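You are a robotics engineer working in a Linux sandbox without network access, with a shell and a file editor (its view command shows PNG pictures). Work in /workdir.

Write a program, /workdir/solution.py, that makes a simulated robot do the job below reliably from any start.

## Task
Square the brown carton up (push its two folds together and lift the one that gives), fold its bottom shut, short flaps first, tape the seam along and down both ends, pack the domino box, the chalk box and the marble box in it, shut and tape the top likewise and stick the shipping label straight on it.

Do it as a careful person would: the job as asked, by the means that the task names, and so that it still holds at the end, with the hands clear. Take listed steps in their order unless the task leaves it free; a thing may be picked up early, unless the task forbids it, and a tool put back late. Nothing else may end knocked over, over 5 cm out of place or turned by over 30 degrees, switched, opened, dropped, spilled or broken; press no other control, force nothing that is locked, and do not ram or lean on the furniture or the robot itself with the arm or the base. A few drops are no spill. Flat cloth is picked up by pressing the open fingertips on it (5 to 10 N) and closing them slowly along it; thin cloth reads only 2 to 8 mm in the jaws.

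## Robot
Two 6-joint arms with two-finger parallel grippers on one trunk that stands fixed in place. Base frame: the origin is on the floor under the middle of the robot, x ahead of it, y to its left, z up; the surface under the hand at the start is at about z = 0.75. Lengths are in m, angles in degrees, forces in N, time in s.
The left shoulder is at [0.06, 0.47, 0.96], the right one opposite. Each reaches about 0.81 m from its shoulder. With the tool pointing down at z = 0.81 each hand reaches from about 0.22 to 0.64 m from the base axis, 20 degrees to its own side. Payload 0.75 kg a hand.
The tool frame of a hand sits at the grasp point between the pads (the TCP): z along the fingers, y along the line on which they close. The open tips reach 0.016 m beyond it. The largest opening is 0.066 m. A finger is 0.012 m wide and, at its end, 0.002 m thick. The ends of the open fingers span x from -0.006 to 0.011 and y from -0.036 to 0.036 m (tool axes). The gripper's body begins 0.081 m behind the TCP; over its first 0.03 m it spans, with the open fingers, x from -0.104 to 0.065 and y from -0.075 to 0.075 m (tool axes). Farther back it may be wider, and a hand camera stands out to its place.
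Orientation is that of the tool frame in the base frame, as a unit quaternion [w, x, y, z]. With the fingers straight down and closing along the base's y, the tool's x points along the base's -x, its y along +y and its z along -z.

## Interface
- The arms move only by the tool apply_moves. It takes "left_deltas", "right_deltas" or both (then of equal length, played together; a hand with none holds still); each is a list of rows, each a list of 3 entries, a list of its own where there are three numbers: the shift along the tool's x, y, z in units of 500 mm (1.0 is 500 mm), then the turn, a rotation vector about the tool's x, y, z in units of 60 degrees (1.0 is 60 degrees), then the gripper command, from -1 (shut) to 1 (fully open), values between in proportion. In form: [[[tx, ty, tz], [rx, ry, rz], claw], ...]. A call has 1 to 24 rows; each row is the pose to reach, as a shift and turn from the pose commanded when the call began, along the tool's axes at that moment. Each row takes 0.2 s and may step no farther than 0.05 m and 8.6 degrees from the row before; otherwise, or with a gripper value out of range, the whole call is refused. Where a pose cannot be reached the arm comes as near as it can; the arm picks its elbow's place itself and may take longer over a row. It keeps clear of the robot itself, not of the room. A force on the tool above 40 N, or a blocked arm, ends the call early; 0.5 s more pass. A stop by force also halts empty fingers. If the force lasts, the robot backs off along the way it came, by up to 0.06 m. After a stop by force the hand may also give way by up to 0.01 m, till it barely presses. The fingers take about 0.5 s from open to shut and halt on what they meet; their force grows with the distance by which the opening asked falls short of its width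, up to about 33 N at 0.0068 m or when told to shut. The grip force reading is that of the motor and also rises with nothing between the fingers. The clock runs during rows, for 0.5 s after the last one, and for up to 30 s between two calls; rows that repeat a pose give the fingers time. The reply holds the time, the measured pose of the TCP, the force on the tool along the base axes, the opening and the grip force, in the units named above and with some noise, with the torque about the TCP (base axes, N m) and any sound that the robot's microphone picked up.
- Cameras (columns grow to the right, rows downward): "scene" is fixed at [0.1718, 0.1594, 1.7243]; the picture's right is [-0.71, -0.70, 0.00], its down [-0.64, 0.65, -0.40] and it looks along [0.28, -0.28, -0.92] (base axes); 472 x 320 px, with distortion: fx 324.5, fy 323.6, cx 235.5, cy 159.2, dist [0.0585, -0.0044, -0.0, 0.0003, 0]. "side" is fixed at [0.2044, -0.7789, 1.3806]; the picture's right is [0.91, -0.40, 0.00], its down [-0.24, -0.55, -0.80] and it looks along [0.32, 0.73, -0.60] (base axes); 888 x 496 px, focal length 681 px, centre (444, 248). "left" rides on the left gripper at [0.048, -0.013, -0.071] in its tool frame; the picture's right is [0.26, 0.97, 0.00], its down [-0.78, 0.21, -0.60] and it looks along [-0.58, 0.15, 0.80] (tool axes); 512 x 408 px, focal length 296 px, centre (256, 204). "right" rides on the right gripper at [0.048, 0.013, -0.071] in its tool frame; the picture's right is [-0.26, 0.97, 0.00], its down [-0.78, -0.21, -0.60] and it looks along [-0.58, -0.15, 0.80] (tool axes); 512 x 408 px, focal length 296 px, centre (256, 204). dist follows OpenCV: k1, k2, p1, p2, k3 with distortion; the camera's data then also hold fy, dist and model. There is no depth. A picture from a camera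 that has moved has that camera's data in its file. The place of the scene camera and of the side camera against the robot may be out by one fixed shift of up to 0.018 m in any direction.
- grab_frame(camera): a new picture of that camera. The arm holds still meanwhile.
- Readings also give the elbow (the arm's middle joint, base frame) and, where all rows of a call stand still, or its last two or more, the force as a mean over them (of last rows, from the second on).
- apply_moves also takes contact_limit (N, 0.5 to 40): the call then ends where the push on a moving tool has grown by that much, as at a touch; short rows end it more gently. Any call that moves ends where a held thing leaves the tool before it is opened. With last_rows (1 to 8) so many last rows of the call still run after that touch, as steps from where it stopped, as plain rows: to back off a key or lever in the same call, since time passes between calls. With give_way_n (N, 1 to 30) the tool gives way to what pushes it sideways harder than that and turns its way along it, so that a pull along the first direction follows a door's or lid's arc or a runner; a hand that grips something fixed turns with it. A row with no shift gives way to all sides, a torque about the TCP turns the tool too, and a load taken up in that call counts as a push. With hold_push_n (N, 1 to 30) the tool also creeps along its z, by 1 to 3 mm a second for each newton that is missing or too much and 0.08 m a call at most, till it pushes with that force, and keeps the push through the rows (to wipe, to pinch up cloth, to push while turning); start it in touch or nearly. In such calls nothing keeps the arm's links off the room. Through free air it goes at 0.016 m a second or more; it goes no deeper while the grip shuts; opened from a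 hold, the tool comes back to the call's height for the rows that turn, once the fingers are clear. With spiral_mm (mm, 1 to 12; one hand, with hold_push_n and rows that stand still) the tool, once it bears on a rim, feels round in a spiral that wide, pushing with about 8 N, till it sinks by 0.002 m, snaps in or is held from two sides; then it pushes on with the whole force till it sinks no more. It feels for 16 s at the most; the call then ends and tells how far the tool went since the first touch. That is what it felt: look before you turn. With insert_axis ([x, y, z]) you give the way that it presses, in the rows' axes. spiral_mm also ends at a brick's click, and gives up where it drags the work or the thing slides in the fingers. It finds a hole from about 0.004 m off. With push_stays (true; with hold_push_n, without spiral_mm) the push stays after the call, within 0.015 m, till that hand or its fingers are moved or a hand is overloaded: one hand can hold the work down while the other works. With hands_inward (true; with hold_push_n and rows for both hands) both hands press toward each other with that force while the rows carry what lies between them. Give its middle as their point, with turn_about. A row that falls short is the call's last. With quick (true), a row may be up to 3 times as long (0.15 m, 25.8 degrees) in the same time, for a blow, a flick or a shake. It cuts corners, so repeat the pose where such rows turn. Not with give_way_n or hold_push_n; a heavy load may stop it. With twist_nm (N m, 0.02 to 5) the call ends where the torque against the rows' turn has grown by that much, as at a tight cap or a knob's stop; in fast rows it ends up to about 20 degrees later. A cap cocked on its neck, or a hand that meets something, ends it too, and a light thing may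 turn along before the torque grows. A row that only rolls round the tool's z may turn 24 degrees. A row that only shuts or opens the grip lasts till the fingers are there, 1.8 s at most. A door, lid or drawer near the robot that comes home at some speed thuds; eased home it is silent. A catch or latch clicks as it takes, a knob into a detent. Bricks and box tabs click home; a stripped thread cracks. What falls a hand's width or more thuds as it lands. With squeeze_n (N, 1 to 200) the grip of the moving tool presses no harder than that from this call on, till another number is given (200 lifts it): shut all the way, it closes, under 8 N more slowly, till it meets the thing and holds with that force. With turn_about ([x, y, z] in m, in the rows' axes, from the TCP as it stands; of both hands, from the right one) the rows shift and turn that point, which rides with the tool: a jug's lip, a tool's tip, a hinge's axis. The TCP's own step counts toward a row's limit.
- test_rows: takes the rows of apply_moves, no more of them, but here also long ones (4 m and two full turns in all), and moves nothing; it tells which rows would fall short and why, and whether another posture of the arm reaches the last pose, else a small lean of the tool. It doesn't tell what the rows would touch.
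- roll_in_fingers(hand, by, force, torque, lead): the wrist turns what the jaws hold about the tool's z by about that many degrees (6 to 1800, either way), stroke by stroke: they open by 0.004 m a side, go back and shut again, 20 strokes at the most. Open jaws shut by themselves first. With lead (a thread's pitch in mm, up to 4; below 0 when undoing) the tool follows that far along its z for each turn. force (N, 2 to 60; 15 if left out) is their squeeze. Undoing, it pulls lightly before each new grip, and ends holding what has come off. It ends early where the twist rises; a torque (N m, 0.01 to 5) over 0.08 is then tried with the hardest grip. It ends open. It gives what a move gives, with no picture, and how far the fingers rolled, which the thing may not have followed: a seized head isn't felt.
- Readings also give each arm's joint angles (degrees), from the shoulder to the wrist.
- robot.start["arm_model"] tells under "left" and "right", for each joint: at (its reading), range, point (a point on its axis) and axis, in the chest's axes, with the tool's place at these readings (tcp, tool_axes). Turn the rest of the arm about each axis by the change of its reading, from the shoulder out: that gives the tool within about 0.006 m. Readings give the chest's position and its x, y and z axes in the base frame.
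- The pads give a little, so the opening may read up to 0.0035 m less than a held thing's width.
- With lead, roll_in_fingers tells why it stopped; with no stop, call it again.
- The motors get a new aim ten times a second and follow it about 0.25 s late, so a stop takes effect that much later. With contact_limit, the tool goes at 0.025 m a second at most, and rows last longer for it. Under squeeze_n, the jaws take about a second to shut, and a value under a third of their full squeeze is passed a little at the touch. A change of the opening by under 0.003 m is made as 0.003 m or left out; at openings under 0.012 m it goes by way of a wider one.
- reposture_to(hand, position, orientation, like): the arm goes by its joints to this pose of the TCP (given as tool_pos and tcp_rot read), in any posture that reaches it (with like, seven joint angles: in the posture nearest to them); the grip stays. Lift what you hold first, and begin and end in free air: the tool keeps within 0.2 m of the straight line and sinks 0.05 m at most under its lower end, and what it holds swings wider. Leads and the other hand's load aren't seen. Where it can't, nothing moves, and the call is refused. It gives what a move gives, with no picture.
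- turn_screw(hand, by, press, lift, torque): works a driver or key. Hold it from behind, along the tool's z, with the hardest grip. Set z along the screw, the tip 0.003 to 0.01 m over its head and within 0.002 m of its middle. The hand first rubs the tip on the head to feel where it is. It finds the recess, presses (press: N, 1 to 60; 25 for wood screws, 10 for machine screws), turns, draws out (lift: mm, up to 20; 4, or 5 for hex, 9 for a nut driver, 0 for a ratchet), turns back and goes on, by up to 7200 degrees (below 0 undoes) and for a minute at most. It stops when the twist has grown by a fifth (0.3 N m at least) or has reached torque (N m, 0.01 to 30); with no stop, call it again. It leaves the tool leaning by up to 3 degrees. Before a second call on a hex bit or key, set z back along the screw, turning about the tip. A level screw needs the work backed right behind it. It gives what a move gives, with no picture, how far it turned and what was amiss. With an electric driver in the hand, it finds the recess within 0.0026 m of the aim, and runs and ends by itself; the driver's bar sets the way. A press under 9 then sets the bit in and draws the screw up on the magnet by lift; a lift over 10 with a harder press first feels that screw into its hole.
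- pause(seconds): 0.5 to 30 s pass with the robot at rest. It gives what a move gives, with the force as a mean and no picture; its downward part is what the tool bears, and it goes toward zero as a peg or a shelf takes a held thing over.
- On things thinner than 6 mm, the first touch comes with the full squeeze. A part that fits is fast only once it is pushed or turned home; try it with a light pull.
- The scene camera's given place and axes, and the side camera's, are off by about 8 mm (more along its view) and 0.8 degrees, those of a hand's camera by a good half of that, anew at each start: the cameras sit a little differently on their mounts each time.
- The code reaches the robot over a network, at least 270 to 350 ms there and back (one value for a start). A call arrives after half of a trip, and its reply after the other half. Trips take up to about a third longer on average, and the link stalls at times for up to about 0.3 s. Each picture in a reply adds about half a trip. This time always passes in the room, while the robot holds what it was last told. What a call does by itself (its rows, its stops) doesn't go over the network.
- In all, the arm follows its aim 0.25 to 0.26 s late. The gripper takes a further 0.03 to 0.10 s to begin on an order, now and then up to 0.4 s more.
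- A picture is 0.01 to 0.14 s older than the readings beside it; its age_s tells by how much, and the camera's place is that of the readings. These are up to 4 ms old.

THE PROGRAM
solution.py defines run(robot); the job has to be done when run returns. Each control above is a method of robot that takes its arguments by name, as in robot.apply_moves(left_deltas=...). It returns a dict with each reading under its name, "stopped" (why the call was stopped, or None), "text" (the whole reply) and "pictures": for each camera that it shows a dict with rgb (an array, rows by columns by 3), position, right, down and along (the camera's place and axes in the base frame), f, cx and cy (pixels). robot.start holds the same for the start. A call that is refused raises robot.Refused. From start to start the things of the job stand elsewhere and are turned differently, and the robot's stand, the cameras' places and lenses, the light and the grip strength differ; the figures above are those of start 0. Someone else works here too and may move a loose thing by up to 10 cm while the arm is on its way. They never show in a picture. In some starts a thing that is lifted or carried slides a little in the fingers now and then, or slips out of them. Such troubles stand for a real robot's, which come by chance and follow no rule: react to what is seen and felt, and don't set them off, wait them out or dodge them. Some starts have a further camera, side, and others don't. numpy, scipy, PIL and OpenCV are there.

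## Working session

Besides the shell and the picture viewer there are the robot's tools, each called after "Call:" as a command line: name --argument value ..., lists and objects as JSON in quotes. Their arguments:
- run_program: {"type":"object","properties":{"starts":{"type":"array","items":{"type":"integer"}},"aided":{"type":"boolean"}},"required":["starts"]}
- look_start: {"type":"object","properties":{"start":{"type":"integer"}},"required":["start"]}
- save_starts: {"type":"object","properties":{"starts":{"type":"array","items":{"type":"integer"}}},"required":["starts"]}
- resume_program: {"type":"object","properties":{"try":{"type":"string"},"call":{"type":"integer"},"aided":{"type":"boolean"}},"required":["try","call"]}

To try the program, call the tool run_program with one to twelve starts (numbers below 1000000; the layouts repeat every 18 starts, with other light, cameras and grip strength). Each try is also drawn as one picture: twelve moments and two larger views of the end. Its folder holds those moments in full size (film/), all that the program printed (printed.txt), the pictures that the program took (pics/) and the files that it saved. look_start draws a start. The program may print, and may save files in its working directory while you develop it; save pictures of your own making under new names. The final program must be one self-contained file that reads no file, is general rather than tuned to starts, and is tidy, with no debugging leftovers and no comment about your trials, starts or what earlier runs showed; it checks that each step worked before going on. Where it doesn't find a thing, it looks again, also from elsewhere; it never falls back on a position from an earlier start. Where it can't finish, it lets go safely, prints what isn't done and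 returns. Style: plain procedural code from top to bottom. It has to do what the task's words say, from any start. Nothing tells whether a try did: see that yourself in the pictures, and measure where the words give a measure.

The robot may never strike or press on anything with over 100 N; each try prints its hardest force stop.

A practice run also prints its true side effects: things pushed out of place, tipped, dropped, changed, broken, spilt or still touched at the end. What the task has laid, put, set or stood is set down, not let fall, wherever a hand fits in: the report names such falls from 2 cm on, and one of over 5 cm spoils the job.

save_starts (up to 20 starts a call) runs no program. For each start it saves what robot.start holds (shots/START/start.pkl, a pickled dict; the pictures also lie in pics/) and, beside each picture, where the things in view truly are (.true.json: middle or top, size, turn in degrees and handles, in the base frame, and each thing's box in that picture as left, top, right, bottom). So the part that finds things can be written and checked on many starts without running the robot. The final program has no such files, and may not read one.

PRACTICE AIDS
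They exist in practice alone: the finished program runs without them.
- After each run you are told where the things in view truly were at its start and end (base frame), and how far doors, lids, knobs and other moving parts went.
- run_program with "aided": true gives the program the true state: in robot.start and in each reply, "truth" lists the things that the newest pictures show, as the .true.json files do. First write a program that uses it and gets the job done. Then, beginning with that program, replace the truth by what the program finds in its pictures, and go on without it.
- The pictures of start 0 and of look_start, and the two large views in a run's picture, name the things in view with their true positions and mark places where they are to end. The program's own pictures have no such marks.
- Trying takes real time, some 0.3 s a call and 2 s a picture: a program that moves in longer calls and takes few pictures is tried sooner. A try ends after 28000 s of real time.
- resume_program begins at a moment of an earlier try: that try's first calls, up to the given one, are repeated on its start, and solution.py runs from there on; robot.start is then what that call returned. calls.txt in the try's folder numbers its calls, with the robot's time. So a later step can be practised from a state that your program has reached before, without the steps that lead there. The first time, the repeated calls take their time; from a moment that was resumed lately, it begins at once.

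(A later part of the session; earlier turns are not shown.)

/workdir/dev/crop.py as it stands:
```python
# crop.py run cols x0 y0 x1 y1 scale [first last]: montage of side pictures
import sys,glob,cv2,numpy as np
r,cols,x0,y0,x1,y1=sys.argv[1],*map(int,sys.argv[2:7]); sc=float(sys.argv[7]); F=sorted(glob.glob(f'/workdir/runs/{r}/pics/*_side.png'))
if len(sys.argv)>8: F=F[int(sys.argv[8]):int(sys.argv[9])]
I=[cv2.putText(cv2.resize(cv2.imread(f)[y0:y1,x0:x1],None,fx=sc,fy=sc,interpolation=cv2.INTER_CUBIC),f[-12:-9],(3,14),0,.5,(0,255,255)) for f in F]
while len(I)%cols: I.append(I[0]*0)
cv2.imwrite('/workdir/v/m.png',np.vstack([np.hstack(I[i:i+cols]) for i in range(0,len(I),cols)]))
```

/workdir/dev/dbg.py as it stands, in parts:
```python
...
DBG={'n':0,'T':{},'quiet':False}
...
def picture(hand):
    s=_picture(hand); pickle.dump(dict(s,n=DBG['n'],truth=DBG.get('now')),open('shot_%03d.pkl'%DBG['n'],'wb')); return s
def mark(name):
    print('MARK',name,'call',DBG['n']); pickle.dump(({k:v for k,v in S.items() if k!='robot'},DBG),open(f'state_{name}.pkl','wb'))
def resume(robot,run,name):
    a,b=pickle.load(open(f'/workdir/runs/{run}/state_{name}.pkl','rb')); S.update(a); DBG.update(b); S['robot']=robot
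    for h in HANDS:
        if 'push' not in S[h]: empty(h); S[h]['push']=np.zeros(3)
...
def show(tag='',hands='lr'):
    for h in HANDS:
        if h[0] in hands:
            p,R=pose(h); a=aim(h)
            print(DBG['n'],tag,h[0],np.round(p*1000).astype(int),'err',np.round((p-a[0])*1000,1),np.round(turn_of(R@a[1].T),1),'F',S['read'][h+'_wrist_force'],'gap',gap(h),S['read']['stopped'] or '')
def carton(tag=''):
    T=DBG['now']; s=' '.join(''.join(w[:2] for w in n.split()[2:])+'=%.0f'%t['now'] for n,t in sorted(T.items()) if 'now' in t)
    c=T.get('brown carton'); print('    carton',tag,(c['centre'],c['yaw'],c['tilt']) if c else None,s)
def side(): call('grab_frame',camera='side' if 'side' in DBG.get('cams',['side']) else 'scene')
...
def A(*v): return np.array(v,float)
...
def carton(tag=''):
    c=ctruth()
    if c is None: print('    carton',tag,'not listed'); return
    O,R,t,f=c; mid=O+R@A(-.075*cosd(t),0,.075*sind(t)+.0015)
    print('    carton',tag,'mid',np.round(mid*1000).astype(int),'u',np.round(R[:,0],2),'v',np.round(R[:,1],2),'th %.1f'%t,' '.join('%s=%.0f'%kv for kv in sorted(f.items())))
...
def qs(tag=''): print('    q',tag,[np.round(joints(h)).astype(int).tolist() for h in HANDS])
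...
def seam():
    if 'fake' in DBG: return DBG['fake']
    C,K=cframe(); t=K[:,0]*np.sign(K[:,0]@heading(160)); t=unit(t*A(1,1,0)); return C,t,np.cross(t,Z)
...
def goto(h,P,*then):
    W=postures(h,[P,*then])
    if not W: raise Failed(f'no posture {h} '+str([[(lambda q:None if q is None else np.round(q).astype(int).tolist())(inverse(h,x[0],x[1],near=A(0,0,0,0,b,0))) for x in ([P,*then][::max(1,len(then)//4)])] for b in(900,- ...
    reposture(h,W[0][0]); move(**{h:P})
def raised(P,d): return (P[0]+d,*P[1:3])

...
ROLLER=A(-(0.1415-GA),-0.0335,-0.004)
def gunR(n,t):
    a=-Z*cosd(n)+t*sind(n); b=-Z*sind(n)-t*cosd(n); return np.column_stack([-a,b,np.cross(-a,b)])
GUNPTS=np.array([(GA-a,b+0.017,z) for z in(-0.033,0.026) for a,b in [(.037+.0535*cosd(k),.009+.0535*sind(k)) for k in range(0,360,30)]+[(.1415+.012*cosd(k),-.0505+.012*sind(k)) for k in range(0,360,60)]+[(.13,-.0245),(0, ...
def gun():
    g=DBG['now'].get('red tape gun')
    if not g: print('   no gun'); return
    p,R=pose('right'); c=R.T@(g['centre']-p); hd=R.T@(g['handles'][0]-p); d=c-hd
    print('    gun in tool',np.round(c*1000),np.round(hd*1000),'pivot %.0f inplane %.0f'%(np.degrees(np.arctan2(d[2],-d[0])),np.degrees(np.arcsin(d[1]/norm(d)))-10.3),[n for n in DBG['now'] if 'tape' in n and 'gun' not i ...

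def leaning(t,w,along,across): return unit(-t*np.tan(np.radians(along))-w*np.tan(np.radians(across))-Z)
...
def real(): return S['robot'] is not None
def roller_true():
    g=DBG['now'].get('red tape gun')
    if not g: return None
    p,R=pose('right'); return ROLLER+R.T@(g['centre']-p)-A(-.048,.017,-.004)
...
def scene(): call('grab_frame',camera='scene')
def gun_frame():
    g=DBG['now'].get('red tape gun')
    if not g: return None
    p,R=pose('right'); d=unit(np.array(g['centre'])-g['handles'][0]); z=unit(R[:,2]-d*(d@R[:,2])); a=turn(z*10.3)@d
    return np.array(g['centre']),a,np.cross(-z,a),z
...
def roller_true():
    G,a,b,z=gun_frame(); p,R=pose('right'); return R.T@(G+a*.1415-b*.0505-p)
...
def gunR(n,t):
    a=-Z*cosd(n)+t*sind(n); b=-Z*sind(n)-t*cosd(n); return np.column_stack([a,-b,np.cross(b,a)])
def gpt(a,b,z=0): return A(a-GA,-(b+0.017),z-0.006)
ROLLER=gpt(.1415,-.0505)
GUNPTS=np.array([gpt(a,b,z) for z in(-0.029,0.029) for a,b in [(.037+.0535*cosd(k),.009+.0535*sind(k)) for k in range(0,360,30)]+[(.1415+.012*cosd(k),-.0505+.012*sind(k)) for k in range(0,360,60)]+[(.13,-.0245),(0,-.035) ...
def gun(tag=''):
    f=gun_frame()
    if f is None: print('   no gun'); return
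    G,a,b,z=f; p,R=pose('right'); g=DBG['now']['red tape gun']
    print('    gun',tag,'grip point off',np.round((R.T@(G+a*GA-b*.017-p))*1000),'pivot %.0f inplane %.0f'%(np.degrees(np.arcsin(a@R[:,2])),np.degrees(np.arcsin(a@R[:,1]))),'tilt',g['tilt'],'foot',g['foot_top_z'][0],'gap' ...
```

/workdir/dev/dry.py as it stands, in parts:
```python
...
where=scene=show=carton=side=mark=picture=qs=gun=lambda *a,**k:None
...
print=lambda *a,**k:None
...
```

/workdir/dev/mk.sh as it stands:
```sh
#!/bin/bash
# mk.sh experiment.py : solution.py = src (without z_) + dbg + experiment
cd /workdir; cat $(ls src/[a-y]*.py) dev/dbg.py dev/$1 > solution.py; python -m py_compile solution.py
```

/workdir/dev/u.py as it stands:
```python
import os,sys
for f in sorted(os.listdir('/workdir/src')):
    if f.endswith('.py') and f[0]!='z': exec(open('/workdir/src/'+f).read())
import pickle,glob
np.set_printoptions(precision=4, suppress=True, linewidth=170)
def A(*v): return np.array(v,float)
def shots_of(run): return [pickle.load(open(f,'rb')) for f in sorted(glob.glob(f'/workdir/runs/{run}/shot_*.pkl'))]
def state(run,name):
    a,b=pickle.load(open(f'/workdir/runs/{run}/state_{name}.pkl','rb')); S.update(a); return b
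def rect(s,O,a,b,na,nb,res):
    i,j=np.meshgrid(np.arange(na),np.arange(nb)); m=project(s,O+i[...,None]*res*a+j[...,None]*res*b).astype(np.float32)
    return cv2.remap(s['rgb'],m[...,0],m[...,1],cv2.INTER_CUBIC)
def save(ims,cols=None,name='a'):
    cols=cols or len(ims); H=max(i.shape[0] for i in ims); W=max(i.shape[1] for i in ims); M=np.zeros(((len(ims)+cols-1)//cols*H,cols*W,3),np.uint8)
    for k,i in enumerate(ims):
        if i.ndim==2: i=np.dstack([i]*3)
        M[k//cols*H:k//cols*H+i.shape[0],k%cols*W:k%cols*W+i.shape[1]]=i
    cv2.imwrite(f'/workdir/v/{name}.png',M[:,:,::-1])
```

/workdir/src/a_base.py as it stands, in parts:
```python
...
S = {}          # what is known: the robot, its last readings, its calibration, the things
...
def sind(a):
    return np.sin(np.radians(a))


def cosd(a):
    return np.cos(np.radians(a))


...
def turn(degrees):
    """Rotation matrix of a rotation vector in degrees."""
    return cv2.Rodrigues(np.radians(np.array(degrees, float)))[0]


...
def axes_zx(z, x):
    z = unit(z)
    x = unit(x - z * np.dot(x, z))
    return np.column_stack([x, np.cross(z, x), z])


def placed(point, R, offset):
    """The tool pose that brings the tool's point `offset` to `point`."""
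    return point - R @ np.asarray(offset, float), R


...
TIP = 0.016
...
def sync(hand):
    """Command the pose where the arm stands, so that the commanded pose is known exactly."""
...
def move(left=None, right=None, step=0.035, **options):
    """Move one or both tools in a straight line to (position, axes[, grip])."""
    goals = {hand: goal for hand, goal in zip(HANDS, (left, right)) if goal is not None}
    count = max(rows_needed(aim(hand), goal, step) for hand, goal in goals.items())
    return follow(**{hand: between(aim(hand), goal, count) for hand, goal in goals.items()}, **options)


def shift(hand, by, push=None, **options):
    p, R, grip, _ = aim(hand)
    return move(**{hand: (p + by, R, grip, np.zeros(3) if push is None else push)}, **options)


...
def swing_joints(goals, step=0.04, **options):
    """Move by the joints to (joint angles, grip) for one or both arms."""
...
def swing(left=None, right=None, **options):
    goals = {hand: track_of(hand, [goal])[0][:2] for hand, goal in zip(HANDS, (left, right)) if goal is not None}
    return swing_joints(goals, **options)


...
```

View /workdir/v/m.png

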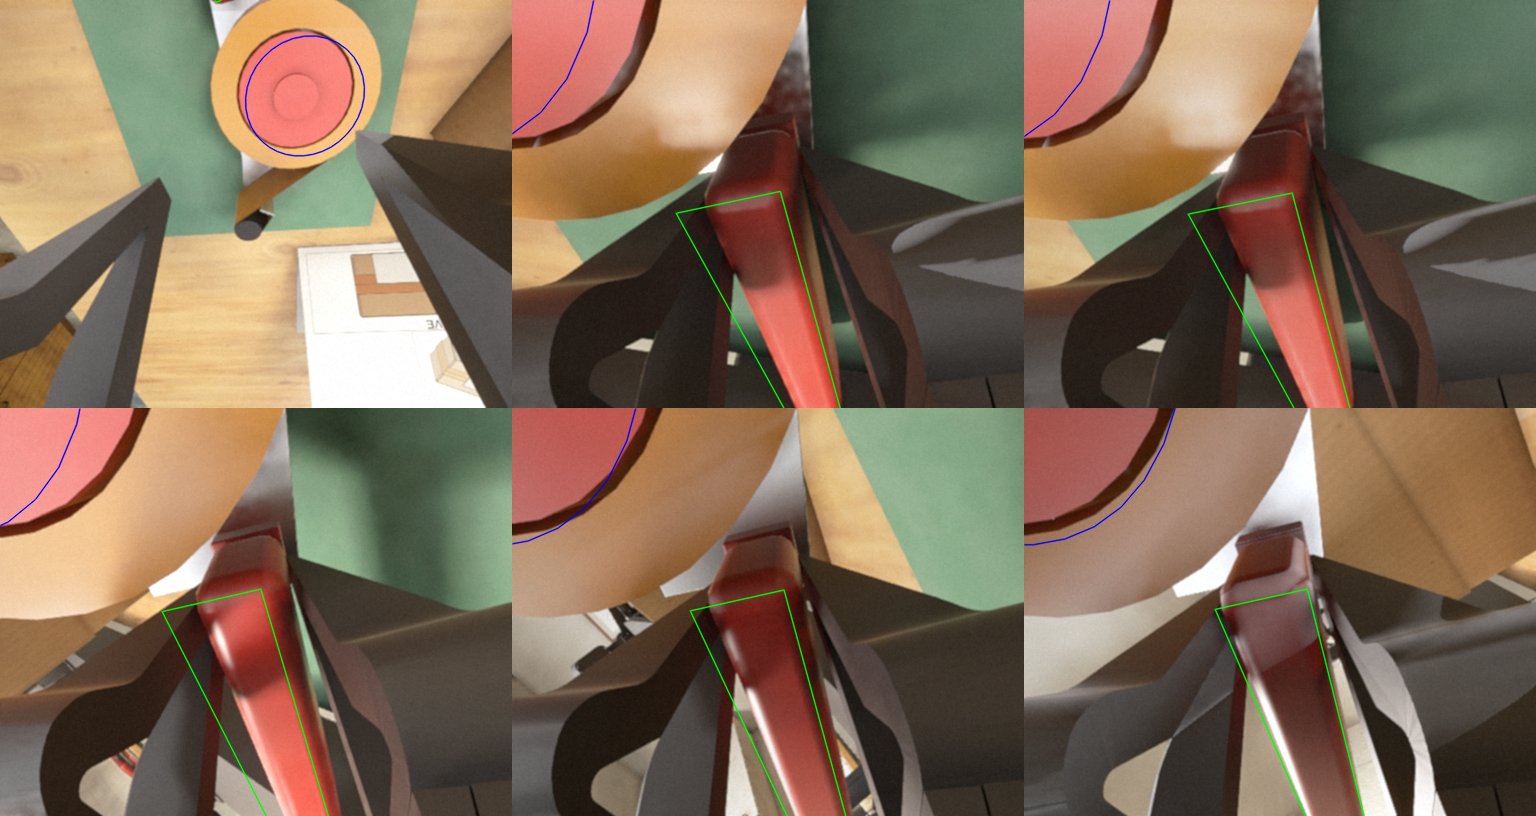

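```bash
cd /workdir
cat > dev/e36.py <<'EOF'
def run(robot):
    resume(robot,'044_start1','B'); C,t,w=seam(); DBG['n']=129
    S['right'].update(load=GUNPTS,point=ROLLER,weight=(Z*4.5,gpt(.027,0)),grip=-1.0)
    if real(): S['read']=robot.start; sync('right')
    else: S['right']['aim']=A(0,-12,105,90,20,-90)
    over=placed(C-t*0.15+Z*0.13,gunR(10,t),ROLLER)
    for q in((0,-12,102,0,16,0),(0,-12,102,0,-16,0),(0,-12,105,-85,-40,88)):
        print(swing_joints({'right':(A(*q),-1.0)})); qs(); gun()
    swing(right=over); show('over'); gun(); where(); side(); qs(); picture('right'); mark('gun')
EOF
python3 dev/dry.py e36.py && dev/mk.sh e36.py
```

```text
line 8  q5=16 [[0, -12, 102, 0, 16, 0]]
line 8  q5=3 [[0, -12, 102, 0, -16, 0]]
line 8  q5=19 [[0, -12, 105, -85, -40, 88]]
ok
```

Call:
resume_program --try "050_start1" --call 129 --aided true

```text
start 1: the program ran to its end; ended at 249 s after 7 calls; force stops 0; side effects: parcel back bottom is still touched; parcel gun is still touched; parcel front bottom is still touched; picture: runs/051_start1/film.png
truly, at the start (base frame, m): domino box middle [0.273, 0.247, 0.773], turned -98.0 degrees; brown carton inside top [0.317, -0.008, 0.828], turned -90.0 degrees; chalk box middle [0.361, 0.214, 0.77], turned -91.0 degrees; marble box middle [0.375, 0.323, 0.778], turned -87.0 degrees; shipping label middle [0.487, 0.228, 0.831], turned -95.0 degrees; brown carton left wall middle [0.362, 0.027, 0.758], turned to 2.0 degrees (shut 90.0, open 0.0); brown carton front bottom flap middle [0.273, -0.009, 0.752], turned to 0.0 degrees (shut 90.0, open 0.0); brown carton left bottom flap middle [0.277, 0.027, 0.758], turned to 0.0 degrees (shut 90.0, open 0.0); brown carton back wall middle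 [0.363, -0.158, 0.761], turned to 178.0 degrees (shut 90.0, open 0.0); brown carton front top flap middle [0.451, -0.008, 0.752], turned to 0.0 degrees (shut 90.0, open 0.0); brown carton left top flap middle [0.447, 0.028, 0.758], turned to 0.0 degrees (shut 90.0, open 0.0); brown carton back bottom flap middle [0.274, -0.158, 0.761], turned to 0.0 degrees (shut 90.0, open 0.0); brown carton back top flap middle [0.452, -0.157, 0.761], turned to 0.0 degrees (shut 90.0, open 0.0); black packing board middle [0.391, 0.272, 0.753], turned -95.0 degrees; brown carton right wall middle [0.363, -0.193, 0.754], turned to 2.0 degrees (shut 90.0, open 0.0); brown carton right bottom flap middle [0.278, -0.194, 0.754], turned to -0.0 degrees (shut 90.0, open 0.0)
truly, at the end (base frame, m): brown carton middle [0.435, -0.06, 0.876], turned 152.0 degrees; domino box middle [0.273, 0.247, 0.773], turned -98.0 degrees; brown carton inside top [0.399, -0.128, 0.921], turned 152.0 degrees; chalk box middle [0.361, 0.214, 0.77], turned -91.0 degrees; marble box middle [0.375, 0.323, 0.778], turned -87.0 degrees; shipping label middle [0.487, 0.228, 0.831], turned -95.0 degrees; brown carton right bottom flap middle [0.332, -0.094, 0.923], turned to 90.0 degrees (shut 90.0, open 0.0); red tape gun middle [0.598, -0.216, 1.148], turned 120.0 degrees; brown carton right wall middle [0.298, -0.076, 0.876], turned to 88.6 degrees (shut 90.0, open 0.0); brown carton back bottom flap middle [0.378, -0.161, 0.927], turned to 90.3 degrees (shut 90.0, open 0.0); brown carton front bottom flap middle [0.417, -0.094, 0.929], turned to 87.1 degrees (shut 90.0, open 0.0); brown carton back wall middle [0.36, -0.195, 0.876], turned to 91.4 degrees (shut 90.0, open 0.0); brown carton left bottom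 flap middle [0.463, -0.161, 0.923], turned to 90.0 degrees (shut 90.0, open 0.0); brown carton right top flap middle [0.298, -0.076, 0.792], turned to -0.0 degrees (shut 90.0, open 0.0); brown carton back top flap middle [0.36, -0.195, 0.788], turned to -0.0 degrees (shut 90.0, open 0.0); brown carton front top flap middle [0.434, -0.061, 0.788], turned to 1.5 degrees (shut 90.0, open 0.0)
truly, parts that move: brown carton left wall turns from 90 (shut) to 0 (open) degrees: 2 at the start, 2 to 88.6 on the way, 88.6 at the end; brown carton front bottom flap turns from 90 (shut) to 0 (open) degrees: 0 at the start, 0 to 87.1 on the way, 87.1 at the end; brown carton left bottom flap turns from 90 (shut) to 0 (open) degrees: 0 at the start, 0 to 90 on the way, 90 at the end; brown carton back wall turns from 90 (shut) to 0 (open) degrees: 178 at the start, 91.4 to 178 on the way, 91.4 at the end; brown carton front top flap turns from 90 (shut) to 0 (open) degrees: 0 at the start, 0 to 1.6 on the way, 1.5 at the end; brown carton left top flap turns from 90 (shut) to 0 (open) degrees: 0 at the start, 0 to 0 on the way, 0 at the end; brown carton back bottom flap turns from 90 (shut) to 0 (open) degrees: 0 at the start, 0 to 90.3 on the way, 90.3 at the end; brown carton back top flap turns from 90 (shut) to 0 (open) degrees: 0 at the start, 0 to 0 on the way, -0 at the end
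True
    q  [[58, 33, 92, 116, 28, -128], [0, -12, 102, 1, 16, -1]]
    gun  grip point off [-9.  8. -8.] pivot 6 inplane -1 tilt 80 foot 1.019 gap 0.0218 F [1.2, 0.4, -8.5] 33.1
True
    q  [[58, 33, 92, 116, 28, -128], [0, -12, 102, 0, -16, 0]]
    gun  grip point off [-10.  14.  -6.] pivot 6 inplane 1 tilt 112 foot 1.136 gap 0.0218 F [6.2, -0.9, -1.8] 32.0
True
    q  [[58, 33, 92, 116, 28, -128], [0, -12, 104, -85, -40, 88]]
    gun  grip point off [-8. 10. -1.] pivot 6 inplane -1 tilt 97 foot 1.062 gap 0.0218 F [5.6, 0.5, -2.0] 32.9
134 over l [ 320 -108  940] err [-0.6  2.9 -6.4] [0.6 0.  0.1] F [0.5, -1.2, 12.4] gap 0.0 
134 over r [ 591 -221 1186] err [-0.4  0.8  0.5] [-0.1 -0.2 -0.1] F [-8.6, -0.7, -5.6] gap 0.0218 
    gun  grip point off [-8.  7.  2.] pivot 5 inplane -1 tilt 96 foot 0.983 gap 0.0218 F [-8.6, -0.7, -5.6] 32.4
134  roller [-146.   26.  139.] n 10 gun 9 piv 5 err [1. 1. 1.] F [ 7.3 -4.6 -5.6] Tz 0.02 gap 0.0218 C [ 397. -128.  876.] 
    q  [[58, 33, 92, 116, 28, -128], [9, 17, 81, -84, -53, 89]]
MARK gun call 136
```

```bash
cd /workdir
cat > dev/e37.py <<'EOF'
def run(robot):
    resume(robot,'051_start1','gun'); C,t,w=seam()
    RO=roller_true() if real() else ROLLER; S['right']['point']=RO; print(RO)
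    def at(u,z,n,F=0*Z): return (*placed(C+t*u+Z*z,gunR(n,t)@turn(Y*5),RO),-1.0,F)
    U,H=0.1135+0.012,0.0525+0.012
    move(right=at(-U-0.012,0.0,14),step=0.02,hold=1); where('near')
    move(right=at(-U,0.0,14,t*8),step=0.003,hold=2); where('press')
    move(right=at(-U,H-0.012,14,t*8),step=0.006); where('up')
    move(right=at(-U+0.004,H,12,t*6-Z*2),step=0.004); where('corner')
    move(right=at(-U+0.02,H,8,-Z*8),step=0.004); where('over')
    move(right=at(-0.01,H,-22,-Z*9),step=0.008); where('mid'); carton()
    shift('left',Z*0.05+w*0.06+t*0.02); carton(); mark('mid')
    RL=axes_zx(leaning(t,w,10,48),-Z); onA=(*placed(C+t*0.0+w*0.060+Z*0.0523,RL,(0.007,0,TIP)),-1.0)
    goto('left',raised(onA,Z*0.04+w*0.03),onA); move(left=raised(onA,Z*0.005),step=0.02); move(left=(*onA,-Z*12),step=0.003,hold=1); show('onA','l'); carton()
    move(right=at(0.06,H,-45,-Z*9),step=0.008); where('60')
    move(right=at(U-0.012,H,-56,-Z*8),step=0.008,hold=1); where('end'); carton(); side(); mark('end')
    move(right=at(U,H-0.006,-56,-Z*4-t*2),step=0.004); where('corner')
    move(right=at(U,H-0.02,-56,-t*6),step=0.004); where('round')
    move(right=at(U,0.0,-56,-t*6),step=0.006,hold=1); where('down'); carton(); side(); scene(); mark('down')
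    for n in(-48,-40,-32,-24):
        move(right=at(U,0.0,n,-t*5),step=0.006,hold=1); where('cut')
    side()
    move(right=at(U+0.03,0.0,-30),step=0.006,hold=1); where('off'); carton(); side(); scene()
EOF
python3 dev/dry.py e37.py && dev/mk.sh e37.py; python3 - <<'EOF'
exec(open('/workdir/dev/u.py').read())
R=np.eye(3)@turn(Y*5); print(R@A(cosd(5),0,sind(5)))
EOF
```

```text
line 14 arms=23 [[44, 52, 40, 46, 70, -75]]
line 14 arms=21 [[44, 52, 41, 46, 69, -75]]
line 15 arms=20 [[70, -6, 127, 24, -30, -65]]
line 16 r:trunk pole=8 [[86, 1, 125, 44, -42, -90]]
line 17 r:trunk pole=0 [[88, 3, 124, 46, -44, -91]]
line 18 r:trunk pole=0 [[88, 4, 125, 44, -46, -88]]
line 19 r:trunk pole=0 [[88, 11, 128, 39, -52, -80]]
line 21 r:trunk pole=4 [[84, 7, 129, 36, -48, -72]]
ok
[1. 0. 0.]
```

Call:
resume_program --try "051_start1" --call 136 --aided true

```text
start 1: the program ran to its end; ended at 302 s after 27 calls; force stops 0; side effects: parcel gun is still touched; parcel front bottom is still touched; picture: runs/052_start1/film.png
truly, at the start (base frame, m): domino box middle [0.273, 0.247, 0.773], turned -98.0 degrees; brown carton inside top [0.317, -0.008, 0.828], turned -90.0 degrees; chalk box middle [0.361, 0.214, 0.77], turned -91.0 degrees; marble box middle [0.375, 0.323, 0.778], turned -87.0 degrees; shipping label middle [0.487, 0.228, 0.831], turned -95.0 degrees; brown carton left wall middle [0.362, 0.027, 0.758], turned to 2.0 degrees (shut 90.0, open 0.0); brown carton front bottom flap middle [0.273, -0.009, 0.752], turned to 0.0 degrees (shut 90.0, open 0.0); brown carton left bottom flap middle [0.277, 0.027, 0.758], turned to 0.0 degrees (shut 90.0, open 0.0); brown carton back wall middle [0.363, -0.158, 0.761], turned to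 178.0 degrees (shut 90.0, open 0.0); brown carton front top flap middle [0.451, -0.008, 0.752], turned to 0.0 degrees (shut 90.0, open 0.0); brown carton left top flap middle [0.447, 0.028, 0.758], turned to 0.0 degrees (shut 90.0, open 0.0); brown carton back bottom flap middle [0.274, -0.158, 0.761], turned to 0.0 degrees (shut 90.0, open 0.0); brown carton back top flap middle [0.452, -0.157, 0.761], turned to 0.0 degrees (shut 90.0, open 0.0); black packing board middle [0.391, 0.272, 0.753], turned -95.0 degrees; brown carton right wall middle [0.363, -0.193, 0.754], turned to 2.0 degrees (shut 90.0, open 0.0); brown carton right bottom flap middle [0.278, -0.194, 0.754], turned to -0.0 degrees (shut 90.0, open 0.0)
truly, at the end (base frame, m): domino box middle [0.273, 0.247, 0.773], turned -98.0 degrees; brown carton inside top [0.311, 0.014, 0.921], turned 125.0 degrees; chalk box middle [0.361, 0.214, 0.77], turned -91.0 degrees; marble box middle [0.375, 0.323, 0.778], turned -87.0 degrees; shipping label middle [0.487, 0.228, 0.831], turned -95.0 degrees; brown carton left bottom flap middle [0.353, -0.043, 0.923], turned to 90.0 degrees (shut 90.0, open 0.0); brown carton left wall middle [0.373, -0.075, 0.876], turned to 87.6 degrees (shut 90.0, open 0.0); red tape gun middle [0.263, -0.031, 1.058], turned 12.0 degrees; brown carton front bottom flap middle [0.343, 0.036, 0.927], turned to 90.3 degrees (shut 90.0, open 0.0); brown carton back bottom flap middle [0.267, -0.009, 0.954], turned to 45.9 degrees (shut 90.0, open 0.0); brown carton left top flap middle [0.373, -0.075, 0.791], turned to 0.1 degrees (shut 90.0, open 0.0); brown carton back wall middle [0.245, -0.025, 0.876], turned to 92.4 degrees (shut 90.0, open 0.0); brown carton right bottom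 flap middle [0.266, 0.076, 0.923], turned to 90.0 degrees (shut 90.0, open 0.0); brown carton back top flap middle [0.245, -0.025, 0.788], turned to 0.8 degrees (shut 90.0, open 0.0); brown carton right wall middle [0.245, 0.108, 0.876], turned to 87.6 degrees (shut 90.0, open 0.0); carton leaflet middle [0.685, -0.155, 0.883], turned -90.0 degrees
truly, parts that move: brown carton left wall turns from 90 (shut) to 0 (open) degrees: 2 at the start, 2 to 89.9 on the way, 87.6 at the end; brown carton front bottom flap turns from 90 (shut) to 0 (open) degrees: 0 at the start, 0 to 90.3 on the way, 90.3 at the end; brown carton left bottom flap turns from 90 (shut) to 0 (open) degrees: 0 at the start, 0 to 90 on the way, 90 at the end; brown carton back wall turns from 90 (shut) to 0 (open) degrees: 178 at the start, 90.1 to 178 on the way, 92.4 at the end; brown carton front top flap turns from 90 (shut) to 0 (open) degrees: 0 at the start, -2.2 to 1.6 on the way, 0.2 at the end; brown carton left top flap turns from 90 (shut) to 0 (open) degrees: 0 at the start, 0 to 0.1 on the way, 0.1 at the end; brown carton back bottom flap turns from 90 (shut) to 0 (open) degrees: 0 at the start, 0 to 90.3 on the way, 45.9 at the end; brown carton back top flap turns from 90 (shut) to 0 (open) degrees: 0 at the start, -3.9 to 3.2 on the way, 0.8 at the end
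.1] Tz -0.22 gap 0.0227 C [ 397. -125.  876.] 
141 over roller [-126.   -8.   39.] n 5 gun 2 piv 8 err [ -4.  -1. -18.] F [-9.7  6.1 -5.8] Tz -0.16 gap 0.022 C [ 397. -125.  876.] 
142 mid roller [-126.  -19.   46.] n -19 gun -40 piv 7 err [-16.  -1. -21.] F [-15.2   7.   -4.6] Tz -1.42 gap 0.0276 C [ 383. -119.  888.] 
    carton  mid [ 383 -119  888] u [ 0.89 -0.44  0.11] v [ 0.1  -0.05 -0.99] th 88.6 babo=90 bat=1 fbo=87 lbo=90 rbo=90 rt=-0
    carton  mid [332 -16 876] u [ 0.78 -0.63  0.  ] v [ 0. -0. -1.] th 89.9 babo=51 bat=-0 fbo=50 ft=2 lbo=87 lt=0 rbo=87
MARK mid call 143
147 onA l [427 -69 943] err [-0.9 -1.8 -1.5] [-0.5  0.2 -0.2] F [8.2, -7.8, 23.1] gap 0.0 
    carton  mid [331 -23 876] u [ 0.75 -0.66  0.  ] v [ 0. -0. -1.] th 89.6 babo=51 bat=2 fbo=90 ft=0 lbo=90 lt=0 rbo=90
148 60 roller [-110.  -42.   60.] n -44 gun -50 piv 9 err [-12.   2. -14.] F [-9.3  2.5  1.4] Tz -0.80 gap 0.0237 C [326. -21. 876.] 
149 end roller [-110.  -27.   73.] n -51 gun -50 piv 13 err [-16.   9.  -7.] F [-15.3   1.6   0.8] Tz -0.83 gap 0.0239 C [303.  12. 876.] 
    carton  mid [303  12 876] u [ 0.58 -0.82  0.  ] v [ 0. -0. -1.] th 87.5 babo=24 bat=1 fbo=90 ft=-2 lbo=90 lt=0 rbo=90
MARK end call 150
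151 corner roller [-50.  -5.  62.] n -51 gun -34 piv 25 err [-5.  4.  0.] F [-6.4 -1.7  0. ] Tz -0.19 gap 0.0221 C [304.  13. 876.] 
152 round roller [-53.   2.  66.] n -54 gun -35 piv 26 err [-3.  3.  7.] F [1.1 0.8 1.4] Tz 0.15 gap 0.0218 C [305.  13. 876.] 
153 down roller [-61.  22.  66.] n -57 gun -35 piv 29 err [-2.  5. 19.] F [2.6 3.2 8.3] Tz -1.01 gap 0.0232 C [305.  13. 876.] 
    carton  mid [305  13 876] u [ 0.57 -0.82  0.  ] v [ 0. -0. -1.] th 87.6 babo=52 bat=-1 fbo=90 ft=0 lbo=90 lt=0 rbo=90
MARK down call 155
156 cut roller [-62.  28.  66.] n -51 gun -32 piv 30 err [-0.  2. 18.] F [7.  3.6 2.3] Tz -1.01 gap 0.0235 C [305.  13. 876.] 
157 cut roller [-71.  32.  67.] n -44 gun -30 piv 30 err [ 0.  2. 20.] F [4.7 1.2 2.6] Tz -0.95 gap 0.0239 C [305.  13. 876.] 
158 cut roller [-70.  34.  65.] n -38 gun -25 piv 31 err [ 4. -1. 21.] F [7.6 1.  4.5] Tz -0.95 gap 0.0246 C [309.  16. 876.] 
159 cut roller [-65.  33.  65.] n -31 gun -19 piv 33 err [ 8. -4. 25.] F [ 7.8 -4.8  6.8] Tz -0.81 gap 0.0253 C [315.  20. 876.] 
161 off roller [-39.  28.  67.] n -32 gun -21 piv 34 err [-1.  2. 26.] F [-5.2 -2.2  7.4] Tz -1.32 gap 0.0253 C [309.  16. 876.] 
    carton  mid [309  16 876] u [ 0.57 -0.82 -0.  ] v [-0. -0. -1.] th 87.6 babo=46 bat=1 fbo=90 lbo=90 lt=0 rbo=90
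```

```bash
cd /workdir && head -8 runs/052_start1/printed.txt; python3 dev/crop.py 052_start1 3 250 60 700 360 1.2
```

```text
[0.178  0.038  0.0221]
137 near roller [-142.   -2.    2.] n 13 gun 13 piv 5 err [-2.  1.  3.] F [ 1.4 -0.4 -2.7] Tz 0.03 gap 0.0218 C [ 397. -128.  876.] 
   >> 138 ['heard: rip']
138 press roller [-126.   -2.   -2.] n 18 gun 13 piv 6 err [ 2.  1. -0.] F [-14.2   3.9  -6.5] Tz -0.90 gap 0.0225 C [ 397. -127.  876.] 
   >> 139 ['heard: rip']
139 up roller [-126.   -4.   46.] n 19 gun 13 piv 6 err [ 2.  2. -3.] F [-4.9  0.4 -8.2] Tz -0.80 gap 0.0228 C [ 397. -126.  876.] 
140 corner roller [-120.   -3.   57.] n 16 gun 10 piv 6 err [ 5.  4. -5.] F [-9.6  5.5 -5.1] Tz -0.22 gap 0.0227 C [ 397. -125.  876.] 
141 over roller [-126.   -8.   39.] n 5 gun 2 piv 8 err [ -4.  -1. -18.] F [-9.7  6.1 -5.8] Tz -0.16 gap 0.022 C [ 397. -125.  876.] 
```

View /workdir/runs/052_start1/film.png

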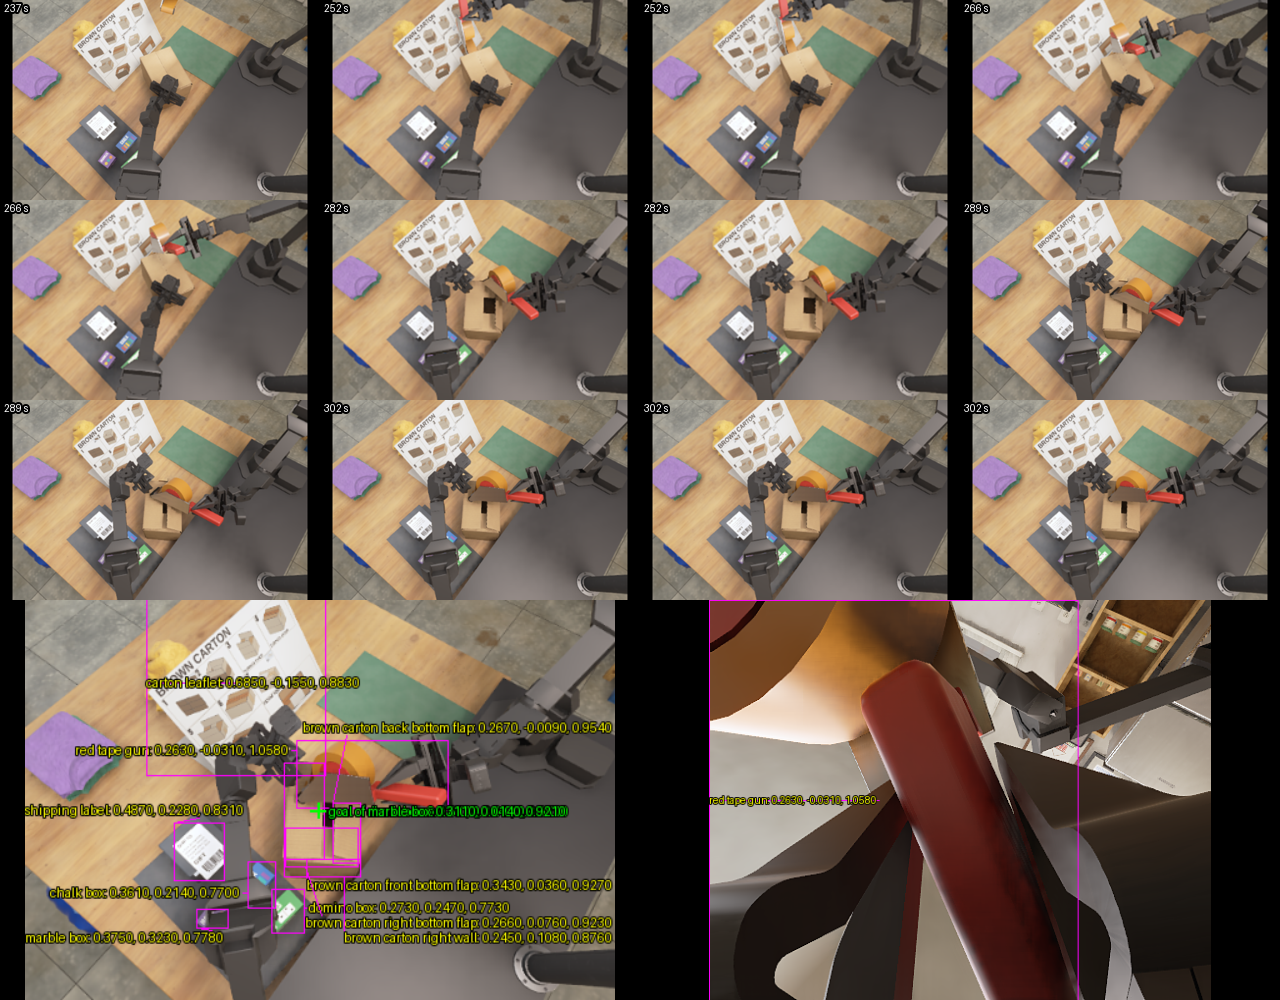

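```bash
cd /workdir && python3 - <<'EOF'
s=open('dev/e37.py').read()
s=s.replace("""    move(right=at(-U+0.004,H,12,t*6-Z*2),step=0.004); where('corner')
    move(right=at(-U+0.02,H,8,-Z*8),step=0.004); where('over')
    move(right=at(-0.01,H,-22,-Z*9),step=0.008); where('mid'); carton()
""","""    move(right=at(-U+0.004,H+0.006,14,t*6),step=0.004); where('corner')
    move(right=at(-U+0.034,H+0.003,12),step=0.004); where('over')
    move(right=at(-U+0.034,H,8,-Z*7),step=0.004); where('press')
    move(right=at(-0.01,H,-22,-Z*8),step=0.008); where('mid'); carton()
    if real() and (gun_frame()[0]-C)@t<-0.03: return
""")
open('dev/e37.py','w').write(s)
EOF
dev/mk.sh e37.py
```

```text
(no output)
```

Call:
resume_program --try "051_start1" --call 136 --aided true

```text
start 1: the program ran to its end; ended at 304 s after 28 calls; force stops 0; side effects: parcel front bottom is still touched; parcel gun is still touched; picture: runs/053_start1/film.png
truly, at the start (base frame, m): domino box middle [0.273, 0.247, 0.773], turned -98.0 degrees; brown carton inside top [0.317, -0.008, 0.828], turned -90.0 degrees; chalk box middle [0.361, 0.214, 0.77], turned -91.0 degrees; marble box middle [0.375, 0.323, 0.778], turned -87.0 degrees; shipping label middle [0.487, 0.228, 0.831], turned -95.0 degrees; brown carton left wall middle [0.362, 0.027, 0.758], turned to 2.0 degrees (shut 90.0, open 0.0); brown carton front bottom flap middle [0.273, -0.009, 0.752], turned to 0.0 degrees (shut 90.0, open 0.0); brown carton left bottom flap middle [0.277, 0.027, 0.758], turned to 0.0 degrees (shut 90.0, open 0.0); brown carton back wall middle [0.363, -0.158, 0.761], turned to 178.0 degrees (shut 90.0, open 0.0); brown carton front top flap middle [0.451, -0.008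, 0.752], turned to 0.0 degrees (shut 90.0, open 0.0); brown carton left top flap middle [0.447, 0.028, 0.758], turned to 0.0 degrees (shut 90.0, open 0.0); brown carton back bottom flap middle [0.274, -0.158, 0.761], turned to 0.0 degrees (shut 90.0, open 0.0); brown carton back top flap middle [0.452, -0.157, 0.761], turned to 0.0 degrees (shut 90.0, open 0.0); black packing board middle [0.391, 0.272, 0.753], turned -95.0 degrees; brown carton right wall middle [0.363, -0.193, 0.754], turned to 2.0 degrees (shut 90.0, open 0.0); brown carton right bottom flap middle [0.278, -0.194, 0.754], turned to -0.0 degrees (shut 90.0, open 0.0)
truly, at the end (base frame, m): brown carton middle [0.443, -0.067, 0.876], turned 156.0 degrees; domino box middle [0.273, 0.247, 0.773], turned -98.0 degrees; brown carton inside top [0.412, -0.137, 0.921], turned 156.0 degrees; chalk box middle [0.361, 0.214, 0.77], turned -91.0 degrees; marble box middle [0.375, 0.323, 0.778], turned -87.0 degrees; shipping label middle [0.487, 0.228, 0.831], turned -95.0 degrees; brown carton front bottom flap middle [0.428, -0.102, 0.927], turned to 89.9 degrees (shut 90.0, open 0.0); red tape gun middle [0.229, -0.053, 1.03], turned -43.0 degrees; brown carton right bottom flap middle [0.343, -0.107, 0.923], turned to 89.9 degrees (shut 90.0, open 0.0); brown carton back bottom flap middle [0.394, -0.171, 0.927], turned to 90.2 degrees (shut 90.0, open 0.0); brown carton left bottom flap middle [0.478, -0.166, 0.923], turned to 89.9 degrees (shut 90.0, open 0.0); brown carton right wall middle [0.309, -0.091, 0.876], turned to 88.8 degrees (shut 90.0, open 0.0); brown carton front top flap middle [0.444, -0.066, 0.788], turned to -0.4 degrees (shut 90.0, open 0.0); brown carton left wall middle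 [0.513, -0.182, 0.876], turned to 88.8 degrees (shut 90.0, open 0.0); brown carton back wall middle [0.378, -0.206, 0.876], turned to 91.2 degrees (shut 90.0, open 0.0); brown carton right top flap middle [0.309, -0.09, 0.792], turned to -0.0 degrees (shut 90.0, open 0.0)
truly, parts that move: brown carton left wall turns from 90 (shut) to 0 (open) degrees: 2 at the start, 2 to 88.8 on the way, 88.8 at the end; brown carton front bottom flap turns from 90 (shut) to 0 (open) degrees: 0 at the start, 0 to 89.9 on the way, 89.9 at the end; brown carton left bottom flap turns from 90 (shut) to 0 (open) degrees: 0 at the start, 0 to 90 on the way, 89.9 at the end; brown carton back wall turns from 90 (shut) to 0 (open) degrees: 178 at the start, 91.2 to 178 on the way, 91.2 at the end; brown carton front top flap turns from 90 (shut) to 0 (open) degrees: 0 at the start, -0.7 to 1.5 on the way, -0.4 at the end; brown carton left top flap turns from 90 (shut) to 0 (open) degrees: 0 at the start, 0 to 0 on the way, 0 at the end; brown carton back bottom flap turns from 90 (shut) to 0 (open) degrees: 0 at the start, 0 to 90.3 on the way, 90.2 at the end; brown carton back top flap turns from 90 (shut) to 0 (open) degrees: 0 at the start, 0 to 0.4 on the way, 0.4 at the end
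.4  3.2  2.8] Tz 0.56 gap 0.0218 C [ 397. -126.  876.] 
   >> 143 ['heard: rip, rip, rip, rip, rip']
143 mid roller [-19.  -8.  65.] n -23 gun -23 piv 6 err [-2. -1. -0.] F [-4.9  5.4  3.8] Tz -0.43 gap 0.0218 C [ 397. -126.  876.] 
    carton  mid [ 397 -126  876] u [ 0.89 -0.45  0.  ] v [ 0.  0. -1.] th 88.7 babo=90 bat=0 fbo=90 ft=1 lbo=90 rbo=90 rt=-0
    carton  mid [ 397 -126  876] u [ 0.89 -0.45 -0.  ] v [-0.  0. -1.] th 88.7 babo=90 fbo=90 ft=1 lbo=90 rbo=90 rt=-0
MARK mid call 144
148 onA l [427 -67 943] err [-0.9  0.1 -1.2] [ 0.3 -0.3 -0.1] F [1.8, -2.1, 15.4] gap 0.0 
    carton  mid [ 397 -126  876] u [ 0.89 -0.45 -0.  ] v [ 0.  0. -1.] th 88.7 babo=90 fbo=90 ft=1 lbo=90 rbo=90 rt=-0
   >> 149 ['heard: rip, rip']
149 60 roller [49. -8. 64.] n -43 gun -47 piv 6 err [-2. -1. -4.] F [-2.3  0.8  6.8] Tz -0.74 gap 0.0223 C [ 397. -126.  876.] 
   >> 150 ['heard: rip, rip']
150 end roller [104.  -8.  64.] n -53 gun -58 piv 6 err [-2.  0. -5.] F [-4.3 -4.4  2.8] Tz -0.60 gap 0.0223 C [ 397. -126.  876.] 
    carton  mid [ 397 -126  876] u [ 0.89 -0.45 -0.  ] v [ 0.  0. -1.] th 88.7 babo=90 fbo=90 ft=1 lbo=90 rbo=90 rt=-0
MARK end call 151
152 corner roller [119.  -7.  57.] n -55 gun -56 piv 6 err [-1.  0. -3.] F [-2.7 -4.6 -1.1] Tz 0.15 gap 0.0218 C [ 397. -126.  876.] 
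153 round roller [118.  -6.  59.] n -59 gun -59 piv 4 err [2. 1. 7.] F [5.3 0.7 2.1] Tz 0.74 gap 0.0218 C [ 397. -127.  876.] 
154 down roller [119.  -3.  58.] n -65 gun -70 piv 0 err [12.  1. 20.] F [ 9.8  0.9 11.9] Tz -0.71 gap 0.0225 C [ 405. -133.  876.] 
    carton  mid [ 405 -133  876] u [ 0.91 -0.42 -0.  ] v [ 0.  0. -1.] th 88.8 babo=90 fbo=90 ft=-0 lbo=90 rbo=90 rt=-0
MARK down call 156
157 cut roller [119.  -3.  58.] n -56 gun -63 piv -0 err [11.  1. 21.] F [10.9  3.9  4.5] Tz -0.48 gap 0.0231 C [ 411. -136.  876.] 
158 cut roller [118.  -4.  59.] n -48 gun -54 piv -1 err [13.  0. 28.] F [12.1  3.8  8.4] Tz -0.29 gap 0.023 C [ 410. -136.  876.] 
159 cut roller [120.  -3.  57.] n -40 gun -43 piv -3 err [10.  0. 38.] F [11.   5.  12.9] Tz -0.30 gap 0.0224 C [ 411. -136.  876.] 
   >> 160 ['heard: snap']
160 cut roller [127. -19.  29.] n -30 gun -30 piv -5 err [ 3. -0. 19.] F [7.4 3.1 3.7] Tz 0.15 gap 0.0218 C [ 411. -136.  876.] 
162 off roller [174. -19.   7.] n -30 gun -29 piv -3 err [ 0. -0.  3.] F [-3.  -5.8 -2.1] Tz 0.19 gap 0.0218 C [ 411. -136.  876.] 
    carton  mid [ 411 -136  876] u [ 0.91 -0.41 -0.  ] v [-0.  0. -1.] th 88.8 babo=90 fbo=90 ft=-0 lbo=90 rbo=90 rt=-0
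```

```bash
cd /workdir && head -14 runs/053_start1/printed.txt; python3 dev/crop.py 053_start1 2 250 100 640 360 2
```

```text
[0.178  0.038  0.0221]
137 near roller [-142.   -2.    3.] n 14 gun 13 piv 5 err [-2.  1.  4.] F [-0.8  0.5 -1.1] Tz 0.01 gap 0.0218 C [ 397. -128.  876.] 
   >> 138 ['heard: rip']
138 press roller [-127.    0.   -3.] n 18 gun 12 piv 6 err [ 1.  1. -1.] F [-13.2   3.9  -6.4] Tz -0.96 gap 0.0225 C [ 397. -128.  876.] 
   >> 139 ['heard: rip']
139 up roller [-126.   -2.   46.] n 19 gun 12 piv 6 err [ 2.  1. -3.] F [-5.  -0.2 -9.8] Tz -0.75 gap 0.0228 C [ 397. -126.  876.] 
140 corner roller [-100.   -2.   73.] n 20 gun 18 piv 6 err [ 6.  4. -1.] F [-1.8  0.2 -8. ] Tz -0.00 gap 0.0218 C [ 397. -126.  876.] 
141 over roller [-96.  -2.  67.] n 12 gun 11 piv 6 err [-2.  0.  4.] F [-8.4  4.4 -4. ] Tz 0.04 gap 0.0218 C [ 397. -126.  876.] 
   >> 142 ['heard: rip']
142 press roller [-95.  -3.  64.] n 7 gun 7 piv 7 err [-1.  0.  3.] F [-5.4  3.2  2.8] Tz 0.56 gap 0.0218 C [ 397. -126.  876.] 
   >> 143 ['heard: rip, rip, rip, rip, rip']
143 mid roller [-19.  -8.  65.] n -23 gun -23 piv 6 err [-2. -1. -0.] F [-4.9  5.4  3.8] Tz -0.43 gap 0.0218 C [ 397. -126.  876.] 
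    carton  mid [ 397 -126  876] u [ 0.89 -0.45  0.  ] v [ 0.  0. -1.] th 88.7 babo=90 bat=0 fbo=90 ft=1 lbo=90 rbo=90 rt=-0
    carton  mid [ 397 -126  876] u [ 0.89 -0.45 -0.  ] v [-0.  0. -1.] th 88.7 babo=90 fbo=90 ft=1 lbo=90 rbo=90 rt=-0
```

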